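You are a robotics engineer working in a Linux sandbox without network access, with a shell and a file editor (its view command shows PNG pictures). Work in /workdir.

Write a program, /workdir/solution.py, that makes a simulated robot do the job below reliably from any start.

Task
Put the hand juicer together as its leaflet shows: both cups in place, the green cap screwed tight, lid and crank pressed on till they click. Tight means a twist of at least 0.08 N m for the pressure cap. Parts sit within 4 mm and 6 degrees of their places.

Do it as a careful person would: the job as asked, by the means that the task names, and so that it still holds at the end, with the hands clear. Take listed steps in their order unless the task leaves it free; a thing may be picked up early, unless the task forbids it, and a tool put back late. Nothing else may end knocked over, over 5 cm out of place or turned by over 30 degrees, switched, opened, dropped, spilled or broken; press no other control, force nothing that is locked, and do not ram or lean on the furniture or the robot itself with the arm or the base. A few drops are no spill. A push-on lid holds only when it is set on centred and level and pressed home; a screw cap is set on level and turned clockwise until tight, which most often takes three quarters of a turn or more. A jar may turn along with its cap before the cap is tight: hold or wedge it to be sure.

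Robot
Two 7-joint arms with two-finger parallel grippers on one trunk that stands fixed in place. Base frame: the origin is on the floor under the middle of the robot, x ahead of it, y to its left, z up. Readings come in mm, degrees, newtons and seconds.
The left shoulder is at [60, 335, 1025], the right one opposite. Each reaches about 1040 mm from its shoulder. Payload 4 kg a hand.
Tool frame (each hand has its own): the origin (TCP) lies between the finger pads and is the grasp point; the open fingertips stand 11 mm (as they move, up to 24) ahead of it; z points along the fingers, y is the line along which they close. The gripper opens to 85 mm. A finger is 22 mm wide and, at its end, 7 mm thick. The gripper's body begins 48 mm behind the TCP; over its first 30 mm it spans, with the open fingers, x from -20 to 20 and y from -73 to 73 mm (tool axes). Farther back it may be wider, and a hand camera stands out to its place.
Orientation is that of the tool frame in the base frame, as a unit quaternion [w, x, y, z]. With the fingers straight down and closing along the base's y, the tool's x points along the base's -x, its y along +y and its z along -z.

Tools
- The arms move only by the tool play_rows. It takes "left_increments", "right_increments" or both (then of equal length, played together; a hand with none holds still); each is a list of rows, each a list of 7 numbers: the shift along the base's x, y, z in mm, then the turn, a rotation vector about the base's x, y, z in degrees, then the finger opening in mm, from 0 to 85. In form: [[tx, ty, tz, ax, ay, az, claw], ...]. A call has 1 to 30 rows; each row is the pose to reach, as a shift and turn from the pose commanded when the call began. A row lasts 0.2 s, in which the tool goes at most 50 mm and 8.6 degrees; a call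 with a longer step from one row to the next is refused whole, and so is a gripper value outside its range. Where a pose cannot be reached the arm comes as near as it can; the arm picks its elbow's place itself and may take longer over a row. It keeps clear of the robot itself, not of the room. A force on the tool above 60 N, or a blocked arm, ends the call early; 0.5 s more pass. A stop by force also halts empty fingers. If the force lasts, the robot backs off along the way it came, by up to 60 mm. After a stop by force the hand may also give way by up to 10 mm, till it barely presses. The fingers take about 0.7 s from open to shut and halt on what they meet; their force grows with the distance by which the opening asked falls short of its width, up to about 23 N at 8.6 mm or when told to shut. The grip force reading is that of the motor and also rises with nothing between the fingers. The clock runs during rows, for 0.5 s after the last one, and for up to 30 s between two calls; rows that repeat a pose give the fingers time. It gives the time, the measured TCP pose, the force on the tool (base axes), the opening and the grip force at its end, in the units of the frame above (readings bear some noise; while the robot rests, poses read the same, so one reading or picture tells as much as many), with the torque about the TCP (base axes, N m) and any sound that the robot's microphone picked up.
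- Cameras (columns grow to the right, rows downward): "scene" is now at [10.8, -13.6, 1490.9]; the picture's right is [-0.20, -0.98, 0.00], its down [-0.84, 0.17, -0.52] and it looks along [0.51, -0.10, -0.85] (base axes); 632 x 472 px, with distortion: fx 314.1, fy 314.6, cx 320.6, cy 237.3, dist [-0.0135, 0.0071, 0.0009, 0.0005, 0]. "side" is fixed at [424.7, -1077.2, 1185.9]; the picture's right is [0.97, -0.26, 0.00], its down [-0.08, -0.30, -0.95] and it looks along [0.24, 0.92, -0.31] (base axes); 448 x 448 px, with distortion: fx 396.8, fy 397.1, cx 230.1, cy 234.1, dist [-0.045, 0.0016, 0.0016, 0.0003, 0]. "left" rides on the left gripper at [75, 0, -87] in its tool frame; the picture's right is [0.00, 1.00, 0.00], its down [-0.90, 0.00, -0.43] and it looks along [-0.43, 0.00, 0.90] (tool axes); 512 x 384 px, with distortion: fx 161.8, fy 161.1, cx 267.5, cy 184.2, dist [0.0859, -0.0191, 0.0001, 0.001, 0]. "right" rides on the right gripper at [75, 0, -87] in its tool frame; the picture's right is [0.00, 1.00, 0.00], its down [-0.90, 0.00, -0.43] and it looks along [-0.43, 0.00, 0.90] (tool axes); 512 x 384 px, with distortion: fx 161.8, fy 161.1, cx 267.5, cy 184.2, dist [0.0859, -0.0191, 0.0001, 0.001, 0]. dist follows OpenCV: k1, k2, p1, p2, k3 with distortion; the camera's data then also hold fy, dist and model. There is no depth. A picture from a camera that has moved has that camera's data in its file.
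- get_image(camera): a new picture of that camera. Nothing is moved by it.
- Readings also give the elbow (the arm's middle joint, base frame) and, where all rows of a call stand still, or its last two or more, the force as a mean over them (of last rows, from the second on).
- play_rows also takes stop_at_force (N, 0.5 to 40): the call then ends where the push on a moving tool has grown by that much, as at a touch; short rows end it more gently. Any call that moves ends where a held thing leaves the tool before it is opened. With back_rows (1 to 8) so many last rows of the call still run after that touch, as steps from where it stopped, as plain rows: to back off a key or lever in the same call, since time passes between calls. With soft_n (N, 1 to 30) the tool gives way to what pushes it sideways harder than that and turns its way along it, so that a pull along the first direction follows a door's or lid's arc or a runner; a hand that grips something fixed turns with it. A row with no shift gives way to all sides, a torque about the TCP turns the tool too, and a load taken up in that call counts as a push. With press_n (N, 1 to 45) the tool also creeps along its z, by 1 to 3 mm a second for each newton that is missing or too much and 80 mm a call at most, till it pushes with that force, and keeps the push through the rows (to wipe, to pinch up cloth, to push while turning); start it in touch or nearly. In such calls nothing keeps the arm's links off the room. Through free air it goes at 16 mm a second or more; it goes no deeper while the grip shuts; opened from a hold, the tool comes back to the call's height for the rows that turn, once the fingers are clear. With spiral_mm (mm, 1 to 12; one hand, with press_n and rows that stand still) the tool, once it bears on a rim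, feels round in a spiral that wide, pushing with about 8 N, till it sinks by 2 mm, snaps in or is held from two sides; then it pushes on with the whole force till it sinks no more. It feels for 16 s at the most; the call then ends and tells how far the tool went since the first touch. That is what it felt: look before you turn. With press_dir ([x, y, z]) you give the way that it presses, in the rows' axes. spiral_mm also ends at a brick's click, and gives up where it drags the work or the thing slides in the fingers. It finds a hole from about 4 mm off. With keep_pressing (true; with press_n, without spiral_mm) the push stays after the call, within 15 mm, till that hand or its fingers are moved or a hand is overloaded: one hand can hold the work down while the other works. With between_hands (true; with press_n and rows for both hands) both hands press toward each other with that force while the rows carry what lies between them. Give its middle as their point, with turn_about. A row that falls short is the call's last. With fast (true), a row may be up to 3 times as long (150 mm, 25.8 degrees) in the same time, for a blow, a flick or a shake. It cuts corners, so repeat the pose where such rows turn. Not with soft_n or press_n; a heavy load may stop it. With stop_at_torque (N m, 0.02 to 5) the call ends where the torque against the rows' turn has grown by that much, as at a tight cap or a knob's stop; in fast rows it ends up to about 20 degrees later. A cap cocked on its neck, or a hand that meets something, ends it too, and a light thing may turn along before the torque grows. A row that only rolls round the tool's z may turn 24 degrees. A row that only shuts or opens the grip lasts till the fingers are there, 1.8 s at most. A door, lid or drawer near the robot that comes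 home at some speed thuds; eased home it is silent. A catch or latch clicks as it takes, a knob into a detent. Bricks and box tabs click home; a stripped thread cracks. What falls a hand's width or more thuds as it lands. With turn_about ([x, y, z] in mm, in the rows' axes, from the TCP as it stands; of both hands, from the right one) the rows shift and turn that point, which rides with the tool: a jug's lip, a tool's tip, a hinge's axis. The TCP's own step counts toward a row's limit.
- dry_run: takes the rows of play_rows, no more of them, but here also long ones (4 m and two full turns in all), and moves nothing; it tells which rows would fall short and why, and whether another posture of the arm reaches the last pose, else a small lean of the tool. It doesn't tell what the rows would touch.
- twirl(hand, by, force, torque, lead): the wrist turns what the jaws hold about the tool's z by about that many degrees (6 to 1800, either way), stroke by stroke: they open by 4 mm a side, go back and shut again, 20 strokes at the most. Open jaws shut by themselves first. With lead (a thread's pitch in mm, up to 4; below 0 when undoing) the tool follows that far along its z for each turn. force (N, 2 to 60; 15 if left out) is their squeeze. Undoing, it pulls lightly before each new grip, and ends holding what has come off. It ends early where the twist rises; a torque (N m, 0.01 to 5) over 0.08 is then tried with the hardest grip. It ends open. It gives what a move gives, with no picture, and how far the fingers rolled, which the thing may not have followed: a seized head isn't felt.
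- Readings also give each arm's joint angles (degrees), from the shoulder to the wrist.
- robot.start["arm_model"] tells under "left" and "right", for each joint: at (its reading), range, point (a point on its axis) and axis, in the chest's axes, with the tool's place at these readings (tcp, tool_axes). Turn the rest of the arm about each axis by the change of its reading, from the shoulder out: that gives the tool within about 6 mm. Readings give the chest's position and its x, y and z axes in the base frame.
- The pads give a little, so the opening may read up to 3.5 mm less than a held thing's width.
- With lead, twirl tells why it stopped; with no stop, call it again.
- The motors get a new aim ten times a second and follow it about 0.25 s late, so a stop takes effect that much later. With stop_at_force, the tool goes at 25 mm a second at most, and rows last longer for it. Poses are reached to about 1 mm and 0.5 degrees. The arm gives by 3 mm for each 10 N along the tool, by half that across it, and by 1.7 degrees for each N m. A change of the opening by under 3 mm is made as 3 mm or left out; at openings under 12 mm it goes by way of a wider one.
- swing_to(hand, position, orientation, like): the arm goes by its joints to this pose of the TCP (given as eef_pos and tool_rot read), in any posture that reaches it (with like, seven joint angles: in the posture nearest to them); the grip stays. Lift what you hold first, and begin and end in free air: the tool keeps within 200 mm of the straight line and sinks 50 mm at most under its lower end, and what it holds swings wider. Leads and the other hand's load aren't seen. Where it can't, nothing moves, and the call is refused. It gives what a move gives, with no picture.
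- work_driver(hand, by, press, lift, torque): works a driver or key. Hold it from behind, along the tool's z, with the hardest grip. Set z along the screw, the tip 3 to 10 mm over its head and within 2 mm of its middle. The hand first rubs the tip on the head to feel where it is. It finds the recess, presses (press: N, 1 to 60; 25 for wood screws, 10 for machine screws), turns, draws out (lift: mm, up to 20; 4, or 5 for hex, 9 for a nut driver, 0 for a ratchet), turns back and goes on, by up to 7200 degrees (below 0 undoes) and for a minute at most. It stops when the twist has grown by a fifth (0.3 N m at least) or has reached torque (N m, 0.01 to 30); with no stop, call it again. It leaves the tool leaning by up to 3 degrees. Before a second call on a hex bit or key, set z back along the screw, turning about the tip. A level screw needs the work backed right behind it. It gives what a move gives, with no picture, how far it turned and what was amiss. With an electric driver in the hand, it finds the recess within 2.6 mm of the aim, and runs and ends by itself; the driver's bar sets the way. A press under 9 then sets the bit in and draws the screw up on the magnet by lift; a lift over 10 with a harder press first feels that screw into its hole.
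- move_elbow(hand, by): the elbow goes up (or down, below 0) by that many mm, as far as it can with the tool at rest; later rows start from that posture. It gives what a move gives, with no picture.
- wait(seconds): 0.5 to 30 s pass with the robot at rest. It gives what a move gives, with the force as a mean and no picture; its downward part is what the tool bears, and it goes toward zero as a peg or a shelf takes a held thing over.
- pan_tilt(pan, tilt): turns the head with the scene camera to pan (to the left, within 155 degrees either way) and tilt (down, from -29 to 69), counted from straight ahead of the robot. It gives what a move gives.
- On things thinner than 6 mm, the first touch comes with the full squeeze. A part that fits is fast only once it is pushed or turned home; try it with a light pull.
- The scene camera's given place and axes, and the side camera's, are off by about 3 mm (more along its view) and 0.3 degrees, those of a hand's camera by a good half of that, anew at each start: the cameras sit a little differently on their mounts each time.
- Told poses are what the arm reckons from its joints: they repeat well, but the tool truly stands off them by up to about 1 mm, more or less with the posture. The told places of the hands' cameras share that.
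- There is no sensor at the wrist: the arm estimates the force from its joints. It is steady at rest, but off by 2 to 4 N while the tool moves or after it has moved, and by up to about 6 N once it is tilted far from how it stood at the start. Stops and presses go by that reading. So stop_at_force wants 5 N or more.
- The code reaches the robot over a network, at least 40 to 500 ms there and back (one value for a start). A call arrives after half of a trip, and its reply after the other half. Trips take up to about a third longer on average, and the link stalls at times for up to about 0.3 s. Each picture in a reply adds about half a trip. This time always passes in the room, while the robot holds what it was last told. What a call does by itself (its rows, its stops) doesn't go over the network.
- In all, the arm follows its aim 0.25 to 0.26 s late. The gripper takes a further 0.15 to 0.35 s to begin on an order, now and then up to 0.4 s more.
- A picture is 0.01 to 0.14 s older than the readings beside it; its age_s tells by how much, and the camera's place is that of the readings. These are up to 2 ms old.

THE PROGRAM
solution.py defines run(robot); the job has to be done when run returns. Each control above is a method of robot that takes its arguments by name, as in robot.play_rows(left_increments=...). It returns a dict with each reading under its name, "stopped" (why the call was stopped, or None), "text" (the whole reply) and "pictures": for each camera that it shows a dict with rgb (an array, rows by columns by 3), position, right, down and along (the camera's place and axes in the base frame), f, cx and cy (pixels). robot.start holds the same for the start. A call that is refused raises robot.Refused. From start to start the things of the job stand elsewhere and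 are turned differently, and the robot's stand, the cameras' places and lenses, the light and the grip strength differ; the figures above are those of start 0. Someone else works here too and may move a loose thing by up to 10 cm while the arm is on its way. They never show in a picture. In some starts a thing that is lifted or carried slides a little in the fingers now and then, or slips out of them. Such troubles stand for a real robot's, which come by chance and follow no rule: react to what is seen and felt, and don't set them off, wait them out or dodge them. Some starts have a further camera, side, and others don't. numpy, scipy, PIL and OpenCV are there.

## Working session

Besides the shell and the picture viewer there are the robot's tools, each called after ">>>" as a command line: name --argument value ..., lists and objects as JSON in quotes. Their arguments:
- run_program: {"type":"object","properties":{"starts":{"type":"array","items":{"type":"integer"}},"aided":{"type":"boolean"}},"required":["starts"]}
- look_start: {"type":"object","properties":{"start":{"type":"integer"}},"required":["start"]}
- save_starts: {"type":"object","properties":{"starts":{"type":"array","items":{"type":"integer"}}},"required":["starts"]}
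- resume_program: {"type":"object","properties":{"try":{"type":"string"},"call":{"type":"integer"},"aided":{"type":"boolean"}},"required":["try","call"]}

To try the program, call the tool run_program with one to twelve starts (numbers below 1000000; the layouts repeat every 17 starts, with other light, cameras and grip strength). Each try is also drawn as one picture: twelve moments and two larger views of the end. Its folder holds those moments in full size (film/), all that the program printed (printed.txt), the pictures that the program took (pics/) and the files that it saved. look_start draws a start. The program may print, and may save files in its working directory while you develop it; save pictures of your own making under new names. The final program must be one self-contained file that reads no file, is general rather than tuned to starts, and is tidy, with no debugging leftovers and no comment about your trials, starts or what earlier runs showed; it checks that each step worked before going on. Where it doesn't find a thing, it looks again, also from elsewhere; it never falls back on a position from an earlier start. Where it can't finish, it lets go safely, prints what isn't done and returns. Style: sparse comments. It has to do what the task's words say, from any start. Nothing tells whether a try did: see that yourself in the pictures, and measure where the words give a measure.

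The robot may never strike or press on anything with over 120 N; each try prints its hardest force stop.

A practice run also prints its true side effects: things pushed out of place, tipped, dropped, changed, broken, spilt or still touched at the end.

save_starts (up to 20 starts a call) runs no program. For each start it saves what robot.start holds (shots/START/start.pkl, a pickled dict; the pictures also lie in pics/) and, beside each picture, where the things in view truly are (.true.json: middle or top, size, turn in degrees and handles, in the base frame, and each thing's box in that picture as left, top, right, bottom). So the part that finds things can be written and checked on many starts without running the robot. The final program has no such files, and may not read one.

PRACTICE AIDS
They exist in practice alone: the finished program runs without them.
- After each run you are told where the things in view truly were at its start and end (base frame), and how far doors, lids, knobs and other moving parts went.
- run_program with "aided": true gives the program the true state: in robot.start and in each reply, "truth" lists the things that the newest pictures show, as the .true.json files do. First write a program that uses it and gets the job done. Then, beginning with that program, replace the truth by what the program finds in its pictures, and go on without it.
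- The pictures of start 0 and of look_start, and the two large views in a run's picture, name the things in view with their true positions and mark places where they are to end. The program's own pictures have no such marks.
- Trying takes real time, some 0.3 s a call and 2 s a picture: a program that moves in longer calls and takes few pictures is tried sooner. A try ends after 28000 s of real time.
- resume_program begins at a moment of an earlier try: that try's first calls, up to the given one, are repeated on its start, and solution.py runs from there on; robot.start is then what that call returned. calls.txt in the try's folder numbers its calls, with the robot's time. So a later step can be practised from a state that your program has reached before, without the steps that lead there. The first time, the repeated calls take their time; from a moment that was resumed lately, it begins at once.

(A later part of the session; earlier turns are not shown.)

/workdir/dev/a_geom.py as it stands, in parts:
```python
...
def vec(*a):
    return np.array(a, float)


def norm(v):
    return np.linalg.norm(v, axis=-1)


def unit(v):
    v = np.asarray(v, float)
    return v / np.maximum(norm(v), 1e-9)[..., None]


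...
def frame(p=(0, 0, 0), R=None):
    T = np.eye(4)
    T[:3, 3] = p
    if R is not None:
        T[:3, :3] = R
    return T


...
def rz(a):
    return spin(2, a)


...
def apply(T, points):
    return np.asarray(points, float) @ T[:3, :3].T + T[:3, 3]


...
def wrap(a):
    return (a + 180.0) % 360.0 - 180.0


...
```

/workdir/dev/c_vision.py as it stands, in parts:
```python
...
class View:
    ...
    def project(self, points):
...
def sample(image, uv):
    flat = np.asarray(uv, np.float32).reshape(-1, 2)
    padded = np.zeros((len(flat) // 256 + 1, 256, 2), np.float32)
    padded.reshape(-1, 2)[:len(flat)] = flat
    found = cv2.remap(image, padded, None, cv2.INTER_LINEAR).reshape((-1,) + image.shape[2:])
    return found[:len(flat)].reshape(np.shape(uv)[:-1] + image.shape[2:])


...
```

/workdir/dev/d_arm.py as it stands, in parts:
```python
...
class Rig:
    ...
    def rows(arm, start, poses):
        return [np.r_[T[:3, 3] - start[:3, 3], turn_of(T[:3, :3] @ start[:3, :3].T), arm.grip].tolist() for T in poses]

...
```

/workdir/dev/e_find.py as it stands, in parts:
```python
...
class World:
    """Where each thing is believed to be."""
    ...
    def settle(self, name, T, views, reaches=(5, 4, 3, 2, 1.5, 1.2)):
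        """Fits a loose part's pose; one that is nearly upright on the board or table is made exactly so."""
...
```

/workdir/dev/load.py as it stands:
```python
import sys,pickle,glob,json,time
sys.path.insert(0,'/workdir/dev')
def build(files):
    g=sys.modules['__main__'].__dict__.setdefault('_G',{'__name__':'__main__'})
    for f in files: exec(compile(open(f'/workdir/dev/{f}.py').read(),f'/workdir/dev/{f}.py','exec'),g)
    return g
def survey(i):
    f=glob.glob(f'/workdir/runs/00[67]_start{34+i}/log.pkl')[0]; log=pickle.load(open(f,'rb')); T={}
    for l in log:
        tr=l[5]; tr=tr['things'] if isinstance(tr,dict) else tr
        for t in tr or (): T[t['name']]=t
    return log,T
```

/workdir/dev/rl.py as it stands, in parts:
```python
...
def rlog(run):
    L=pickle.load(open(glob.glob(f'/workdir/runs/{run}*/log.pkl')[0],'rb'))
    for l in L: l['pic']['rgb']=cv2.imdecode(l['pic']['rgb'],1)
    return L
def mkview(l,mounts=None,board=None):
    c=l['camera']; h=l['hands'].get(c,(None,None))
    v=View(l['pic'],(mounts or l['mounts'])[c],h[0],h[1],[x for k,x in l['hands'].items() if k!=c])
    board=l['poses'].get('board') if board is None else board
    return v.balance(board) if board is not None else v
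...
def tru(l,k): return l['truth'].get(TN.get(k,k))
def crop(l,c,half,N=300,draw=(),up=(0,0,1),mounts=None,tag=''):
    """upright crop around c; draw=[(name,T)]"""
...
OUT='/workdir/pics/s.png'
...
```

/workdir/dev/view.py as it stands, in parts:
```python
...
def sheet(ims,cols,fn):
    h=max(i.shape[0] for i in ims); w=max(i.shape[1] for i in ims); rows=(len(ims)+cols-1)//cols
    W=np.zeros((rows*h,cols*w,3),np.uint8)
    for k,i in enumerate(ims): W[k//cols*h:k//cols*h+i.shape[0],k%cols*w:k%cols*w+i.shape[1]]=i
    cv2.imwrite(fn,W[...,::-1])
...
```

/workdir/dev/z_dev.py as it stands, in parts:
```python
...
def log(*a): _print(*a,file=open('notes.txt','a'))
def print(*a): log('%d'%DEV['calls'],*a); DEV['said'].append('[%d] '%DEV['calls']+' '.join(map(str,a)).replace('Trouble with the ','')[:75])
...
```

```bash
cd /workdir; for s in 85 86 93 98; do echo "== $s"; grep -E " (lid|crank):" runs/029_start$s/notes.txt | grep -B2 -A1 -E "lowered" | cut -c1-190; done; grep -E "bowl" runs/029_start85/notes.txt | tail -8 | cut -c1-150
```

```text
== 85
353 756s in hand lid: support=[0.64 430.3] moved=[0.00 -0.86 -0.08 -0.53 0.93 -0.82] err[0.1 -0.3 0.3] tilt 1:1 yaw 0.7
357 765s in hand lid: support=[0.62 891.0] moved=[0.45 -0.30 1.0 0.81 -1.1 -0.85] err[0.4 -0.4 -0.0] tilt 1:1 yaw 2.6
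360 778s lowered lid: left=0.71 force=[-0.80 1.9 2.8] err[0.5 -0.7 0.0] tilt 0:0 yaw 2.0
365 786s seated lid: share=0.61 off=[0.61 0.55 -0.58] tilt=0.51 yaw=-2.58 err[0.1 0.3 0.5] tilt 0:0 yaw -0.1
--
429 921s in hand crank: support=[0.65 141.8] moved=[-1.3 -0.24 -0.28 0.20 3.2 -5.7] err[-0.7 0.4 -1.3] tilt 3:0 yaw 1.5
434 932s in hand crank: support=[0.60 298.1] moved=[0.47 0.61 -0.95 -0.52 -2.8 1.5] err[-0.1 0.2 0.9] tilt 3:3 yaw -0.2
437 940s lowered crank: left=1.60 force=[1.1 1.3 5.9] err[-0.3 -0.0 0.7] tilt 0:1 yaw -0.9
442 948s seated crank: share=0.59 off=[-0.79 1.4 1.9] tilt=4.64 yaw=1.33 err[1.2 0.2 1.5] tilt 0:5 yaw -0.2
== 86
353 742s in hand lid: support=[0.71 576.0] moved=[-0.18 0.06 0.78 0.76 -0.32 1.0] err[-0.4 -0.3 -1.3] tilt 1:1 yaw -0.7
357 753s in hand lid: support=[0.64 1058.6] moved=[-1.5 0.94 -0.53 -0.43 -0.15 -0.24] err[0.8 0.4 -1.3] tilt 0:0 yaw -0.1
360 766s lowered lid: left=0.65 force=[2.2 1.9 0.40] err[0.5 1.0 -0.5] tilt 0:0 yaw 0.2
365 773s seated lid: share=0.66 off=[0.41 -0.70 -0.47] tilt=0.05 yaw=-0.77 err[0.2 0.9 -0.0] tilt 0:0 yaw -0.2
--
433 918s in hand crank: support=[0.57 386.4] moved=[0.37 1.0 0.45 -0.76 -1.1 0.20] err[1.3 -0.5 -0.6] tilt 2:1 yaw -0.0
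440 942s in hand crank: support=[0.63 630.0] moved=[-1.6 -0.53 -0.34 0.67 0.05 0.07] err[0.6 0.9 0.9] tilt 1:1 yaw 0.5
443 950s lowered crank: left=2.18 force=[0.40 -1.5 2.7] err[0.5 1.5 0.3] tilt 1:1 yaw 0.4
449 963s seated crank: share=0.31 off=[-0.18 -1.6 1.7] tilt=0.77 yaw=1.58 err[0.2 0.4 2.0] tilt 0:6 yaw 0.1
== 93
345 642s in hand lid: support=[0.63 438.9] moved=[1.2 -1.1 -0.53 -0.05 0.01 -1.1] err[0.1 -2.0 -0.7] tilt 0:0 yaw 1.7
349 651s in hand lid: support=[0.62 921.8] moved=[-1.4 -0.94 -0.39 0.30 0.64 -0.81] err[0.5 -0.1 -0.3] tilt 1:1 yaw 3.0
352 663s lowered lid: left=0.75 force=[-1.2 0.10 3.0] err[0.6 0.1 -0.4] tilt 0:0 yaw 3.3
357 669s seated lid: share=0.57 off=[0.29 0.58 -0.85] tilt=0.38 yaw=-3.71 err[0.6 -0.0 0.1] tilt 0:0 yaw -0.5
--
427 798s in hand crank: support=[0.66 145.2] moved=[-1.3 -0.03 -0.37 0.29 2.7 -5.7] err[-0.6 -0.3 -1.2] tilt 3:1 yaw 1.0
431 806s in hand crank: support=[0.62 290.3] moved=[0.44 -0.54 -0.46 0.21 -1.6 0.02] err[0.4 -0.1 0.2] tilt 2:3 yaw 1.2
434 813s lowered crank: left=2.05 force=[0.40 0.30 3.0] err[0.3 0.2 -0.4] tilt 0:1 yaw 1.2
439 820s seated crank: share=0.51 off=[-0.96 1.7 1.3] tilt=4.16 yaw=3.11 err[0.9 0.1 2.1] tilt 0:6 yaw -0.7
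== 98
296 606s in hand lid: support=[0.77 454.3] moved=[-0.62 -1.1 0.30 0.70 -1.2 0.15] err[1.1 0.5 -0.6] tilt 9:9 yaw -0.8
301 616s in hand lid: support=[0.63 856.5] moved=[0.47 0.99 0.65 -0.02 0.33 0.21] err[1.1 -0.4 -0.7] tilt 1:1 yaw -1.6
304 628s lowered lid: left=0.93 force=[2.8 -0.50 1.1] err[0.6 0.5 -1.3] tilt 0:1 yaw -1.7
309 635s seated lid: share=0.61 off=[-1.7 0.20 -0.09] tilt=0.68 yaw=1.23 err[0.8 -1.2 0.5] tilt 0:0 yaw 0.3
--
380 780s in hand crank: support=[0.68 366.4] moved=[-0.66 1.5 0.80 1.9 -0.03 -2.5] err[2.1 0.8 -0.7] tilt 2:1 yaw 0.5
385 793s in hand crank: support=[0.70 400.0] moved=[1.6 -0.60 0.37 -0.25 0.10 -0.13] err[1.6 -0.7 -0.4] tilt 0:1 yaw 0.1
388 801s lowered crank: left=1.03 force=[0.70 0.50 2.5] err[0.9 -0.4 0.1] tilt 0:1 yaw 0.7
393 809s seated crank: share=0.66 off=[0.21 -0.40 2.0] tilt=3.18 yaw=-2.27 err[-0.1 -0.4 1.5] tilt 0:5 yaw 0.8
102 228s lowered bowl: left=1.28 force=[0.60 2.0 1.5] err[0.1 -0.6 0.6] tilt 0:0 yaw 0.0
107 236s seated bowl: share=0.57 off=[-0.24 -0.03 0.21] tilt=0.27 yaw=0.39 err[-0.4 -0.3 0.3] tilt 0:0 yaw -0.0
124 266s base bowl: eyes=2 err[0.3 -0.8 0.3] tilt 0:0 yaw -0.2
212 451s centred? bowl: off=[-0.80 -0.44 0.08] yaw=-1.34 share=0.56 err[0.4 -1.3 0.4] tilt 0:0 yaw 0.2
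228 481s base bowl: eyes=2 err[0.7 -1.1 0.4] tilt 0:0 yaw 0.3
305 661s base bowl: eyes=2 err[-0.8 -0.4 0.4] tilt 0:0 yaw 0.4
332 716s base bowl: eyes=2 err[0.0 -1.8 0.4] tilt 0:0 yaw 0.4
453 967s centred? bowl: off=[-1.7 -0.10 0.12] yaw=-1.07 share=0.55 err[-0.1 -1.2 0.5] tilt 0:0 yaw 0.5
```

```bash
cd /workdir/dev; cat > t.py <<'E'
from rl import *
for f in sorted(glob.glob('/workdir/runs/0[12]*/log.pkl')):
    L=pickle.load(open(f,'rb')); out=''; last={}
    if not L or not isinstance(L[0],dict) or 'hands' not in L[0]: continue
    for l in L:
        for n,t in l['truth'].items():
            if 'centre' not in t: continue
            c=vec(*t['centre'])
            if n in last and norm(c-last[n][0])>12 and abs(c[2]-last[n][0][2])<1.5 and c[2]<830 and min(norm(h[0][:3,3]-c) for h in l['hands'].values())>40 and min(norm(h[0][:3,3]-last[n][0]) for h in last[n][2].values())>40:
                out+=' | %s %d-%d by %.0f yaw %d'%(n,last[n][1],t['call'],norm(c-last[n][0]),wrap(t['yaw']-last[n][3]))
            if t['call']==l['call']: last[n]=(c,l['call'],l['hands'],t['yaw'])
            elif n not in last or norm(c-last[n][0])>12: last[n]=(c,l['call'],l['hands'],t['yaw'])
    if out: print(f.split('/')[3],out[:400])
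E
python3 t.py; grep -h "no longer\|follow" ../runs/02[5-9]*/notes.txt | cut -c1-120
```

```text
261 518s follow lid: share=0.06 score=0.86 by=1.85 err[0.9 -0.4 -0.0] tilt 0:0 yaw 1.1
89 169s follow strainer: share=0.13 score=0.32 by=7.65 err[4.0 4.3 0.6] tilt 66:70
26 60s follow strainer: share=0.04 score=0.22 by=4.11 err[-0.4 0.4 -0.4] tilt 0:0
29 Trouble with the cap: it is no longer where it was.
34 80s follow strainer: share=0.08 score=0.42 by=3.78 err[-0.4 0.4 -0.4] tilt 0:0
81 179s follow strainer: share=0.11 score=0.67 by=3.81 err[0.6 3.3 0.8] tilt 2:0
81 179s follow cap: share=0.12 score=0.67 by=4.58 err[3.5 2.5 0.2] tilt 0:0
233 477s follow pusher: share=0.18 score=0.65 by=1.94 err[-1.0 0.9 0.5] tilt 0:0
28 it is no longer where it was
70 it is no longer where it was
49 104s follow juice cup: share=0.19 score=0.46 by=1.33 err[-0.6 -0.1 0.2] tilt 0:0
57 Trouble with the juice cup: it is no longer where it was.
72 156s follow strainer: share=0.11 score=0.36 by=11.74 err[0.8 -0.4 -5.5] tilt 71:70
91 195s follow strainer: share=0.14 score=0.37 by=4.26 err[11.0 0.6 -8.1] tilt 68:70
62 148s follow strainer: share=0.14 score=0.67 by=1.81 err[-0.3 0.3 0.2] tilt 0:0
307 Trouble with the auger: it is no longer where it was.Traceback (most recent call last):
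  File "/workdir/dev/t.py", line 11, in <module>
    if t['call']==l['call']: last[n]=(c,l['call'],l['hands'],t['yaw'])
                                                             ~^^^^^^^
KeyError: 'yaw'
```

```bash
cd /workdir/dev; sed -i "s/if 'centre' not in t: continue/if 'yaw' not in t: continue/" t.py; python3 t.py; grep -B3 -A3 "no longer" ../runs/029*/notes.txt | cut -c1-190
```

```text
010_start52  | stove leg 15-17 by 110 yaw 0 | stove leg 18-20 by 110 yaw 0
010_start55  | stove leg 15-17 by 55 yaw 0
025_start77  | juice cup 49-51 by 98 yaw -1
026_start69  | strainer 34-41 by 34 yaw 1
026_start72  | strainer 28-35 by 33 yaw 4 | strainer 43-50 by 30 yaw -7
026_start79  | strainer 28-35 by 33 yaw 3 | strainer 37-39 by 152 yaw 155 | strainer 55-62 by 30 yaw -1
027_start79  | strainer 52-59 by 12 yaw 34
029_start85  | juice cup 54-57 by 63 yaw -1 | strainer 256-259 by 651 yaw 123 | strainer 278-281 by 32 yaw -78
029_start86  | juice cup 53-55 by 87 yaw -1
029_start91  | pulp cup 21-25 by 63 yaw -24
029_start93  | pressure cap 143-145 by 69 yaw 2
../runs/029_start85/notes.txt-54 132s plan juice cup: arm=right kind=[0 0 0] cost=0.00 final=True opening=78.50 goal=[648.2 -212.2 758.2] err[-0.3 0.4 -0.0] tilt 0:0
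../runs/029_start85/notes.txt-57 137s pregrasp juice cup: score=0.02 err[-59.3 23.4 -0.0] tilt 0:0
../runs/029_start85/notes.txt-57 137s pregrasp again juice cup: score=0.53 by=63.40 err[-59.3 23.4 -0.0] tilt 0:0
../runs/029_start85/notes.txt:57 Trouble with the juice cup: it is no longer where it was.
../runs/029_start85/notes.txt-62 146s located juice cup: score=0.42 by=0.53 err[0.2 0.8 0.5] tilt 0:0
../runs/029_start85/notes.txt-62 146s plan juice cup: arm=right kind=[0 0 0] cost=0.00 final=True opening=78.50 goal=[648.2 -212.2 758.2] err[0.2 0.8 0.5] tilt 0:0
../runs/029_start85/notes.txt-65 153s pregrasp juice cup: score=0.40 err[0.2 0.8 0.5] tilt 0:0
--
../runs/029_start93/notes.txt-304 574s plan auger: arm=right kind=[0 8 0] cost=0.98 final=True opening=35.80 goal=[571.9 26.4 850.1] err[-0.6 0.2 -0.1] tilt 0:0
../runs/029_start93/notes.txt-307 580s pregrasp auger: score=0.19 err[-0.6 0.2 -0.1] tilt 0:0
../runs/029_start93/notes.txt-307 580s pregrasp again auger: score=0.37 by=6.21 err[-0.6 0.2 -0.1] tilt 0:0
../runs/029_start93/notes.txt:307 Trouble with the auger: it is no longer where it was.
../runs/029_start93/notes.txt-312 588s located auger: score=0.40 by=7.69 err[0.1 -0.9 -1.7] tilt 2:0
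../runs/029_start93/notes.txt-312 588s plan auger: arm=right kind=[0 8 0] cost=0.98 final=True opening=35.80 goal=[571.9 26.4 850.1] err[0.1 -0.9 -1.7] tilt 2:0
../runs/029_start93/notes.txt-315 592s pregrasp auger: score=0.31 err[0.1 -0.9 -1.7] tilt 2:0
```

```bash
cd /workdir/dev; cat > t.py <<'E'
from rl import *
def hole(view,T,z):
    disc=np.array([apply(rz(a),(r,0,z)) for r in (1.5,4,8.5,10.5) for a in range(0,360,30)])
    uv=view.project(apply(T,disc))
    if sample(view.free,uv).min()<.99: return None
    tone=sample(view.tones[...,1],uv); A=np.c_[disc[:,:2],np.ones(len(disc))]
    plane=np.linalg.lstsq(A[24:],tone[24:],rcond=None)[0]; res=tone-A@plane
    return np.sqrt(np.mean(res[:24]**2)), np.sqrt(np.mean(res[24:]**2)), -res[:24].mean()
ims=[];rows=[]
for run in ('029_start88','029_start99','029_start85','029_start86','029_start89','029_start91','029_start93','029_start98','025_start71','025_start68'):
    L=rlog(run); n=0
    for l in L:
        t=tru(l,'cap')
        if l['camera']=='scene' or not t or t['call']!=l['call'] or 'cap' not in l['poses'] or t['centre'][2]>800: continue
        if norm(apply(l['poses']['cap'],(0,0,9))-t['centre'])>8: continue
        v=mkview(l); d=norm(v.eye-t['centre'])
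        if d>230: continue
        W=World(); W.poses=dict(l['poses']); T=W.settle('cap',l['poses']['cap'],[v]) 
        T=frame(vec(*t['centre'])-apply(T,(0,0,9)))@T if norm(apply(T,(0,0,9))-t['centre'])>2.5 else T
        for z,s in((0,-1),(18,1)):
            f=s*T[:3,2]@unit(v.eye-apply(T,(0,0,z)))
            if f>.3:
                h=hole(v,T,z)
                if h and (n<4 or t['tilt']>20): n+=1; rows.append((h[0],crop(l,t['centre'],22,140,tag='%.2f'%f),h))
rows.sort(key=lambda r:r[0])
for h0,im,h in rows: cv2.putText(im,'%.2f %.2f %.2f'%h,(2,135),0,.42,(0,0,255),1); ims.append(im)
sheet(ims,10,OUT); print(len(ims))
E
python3 t.py
```

```text
75
```

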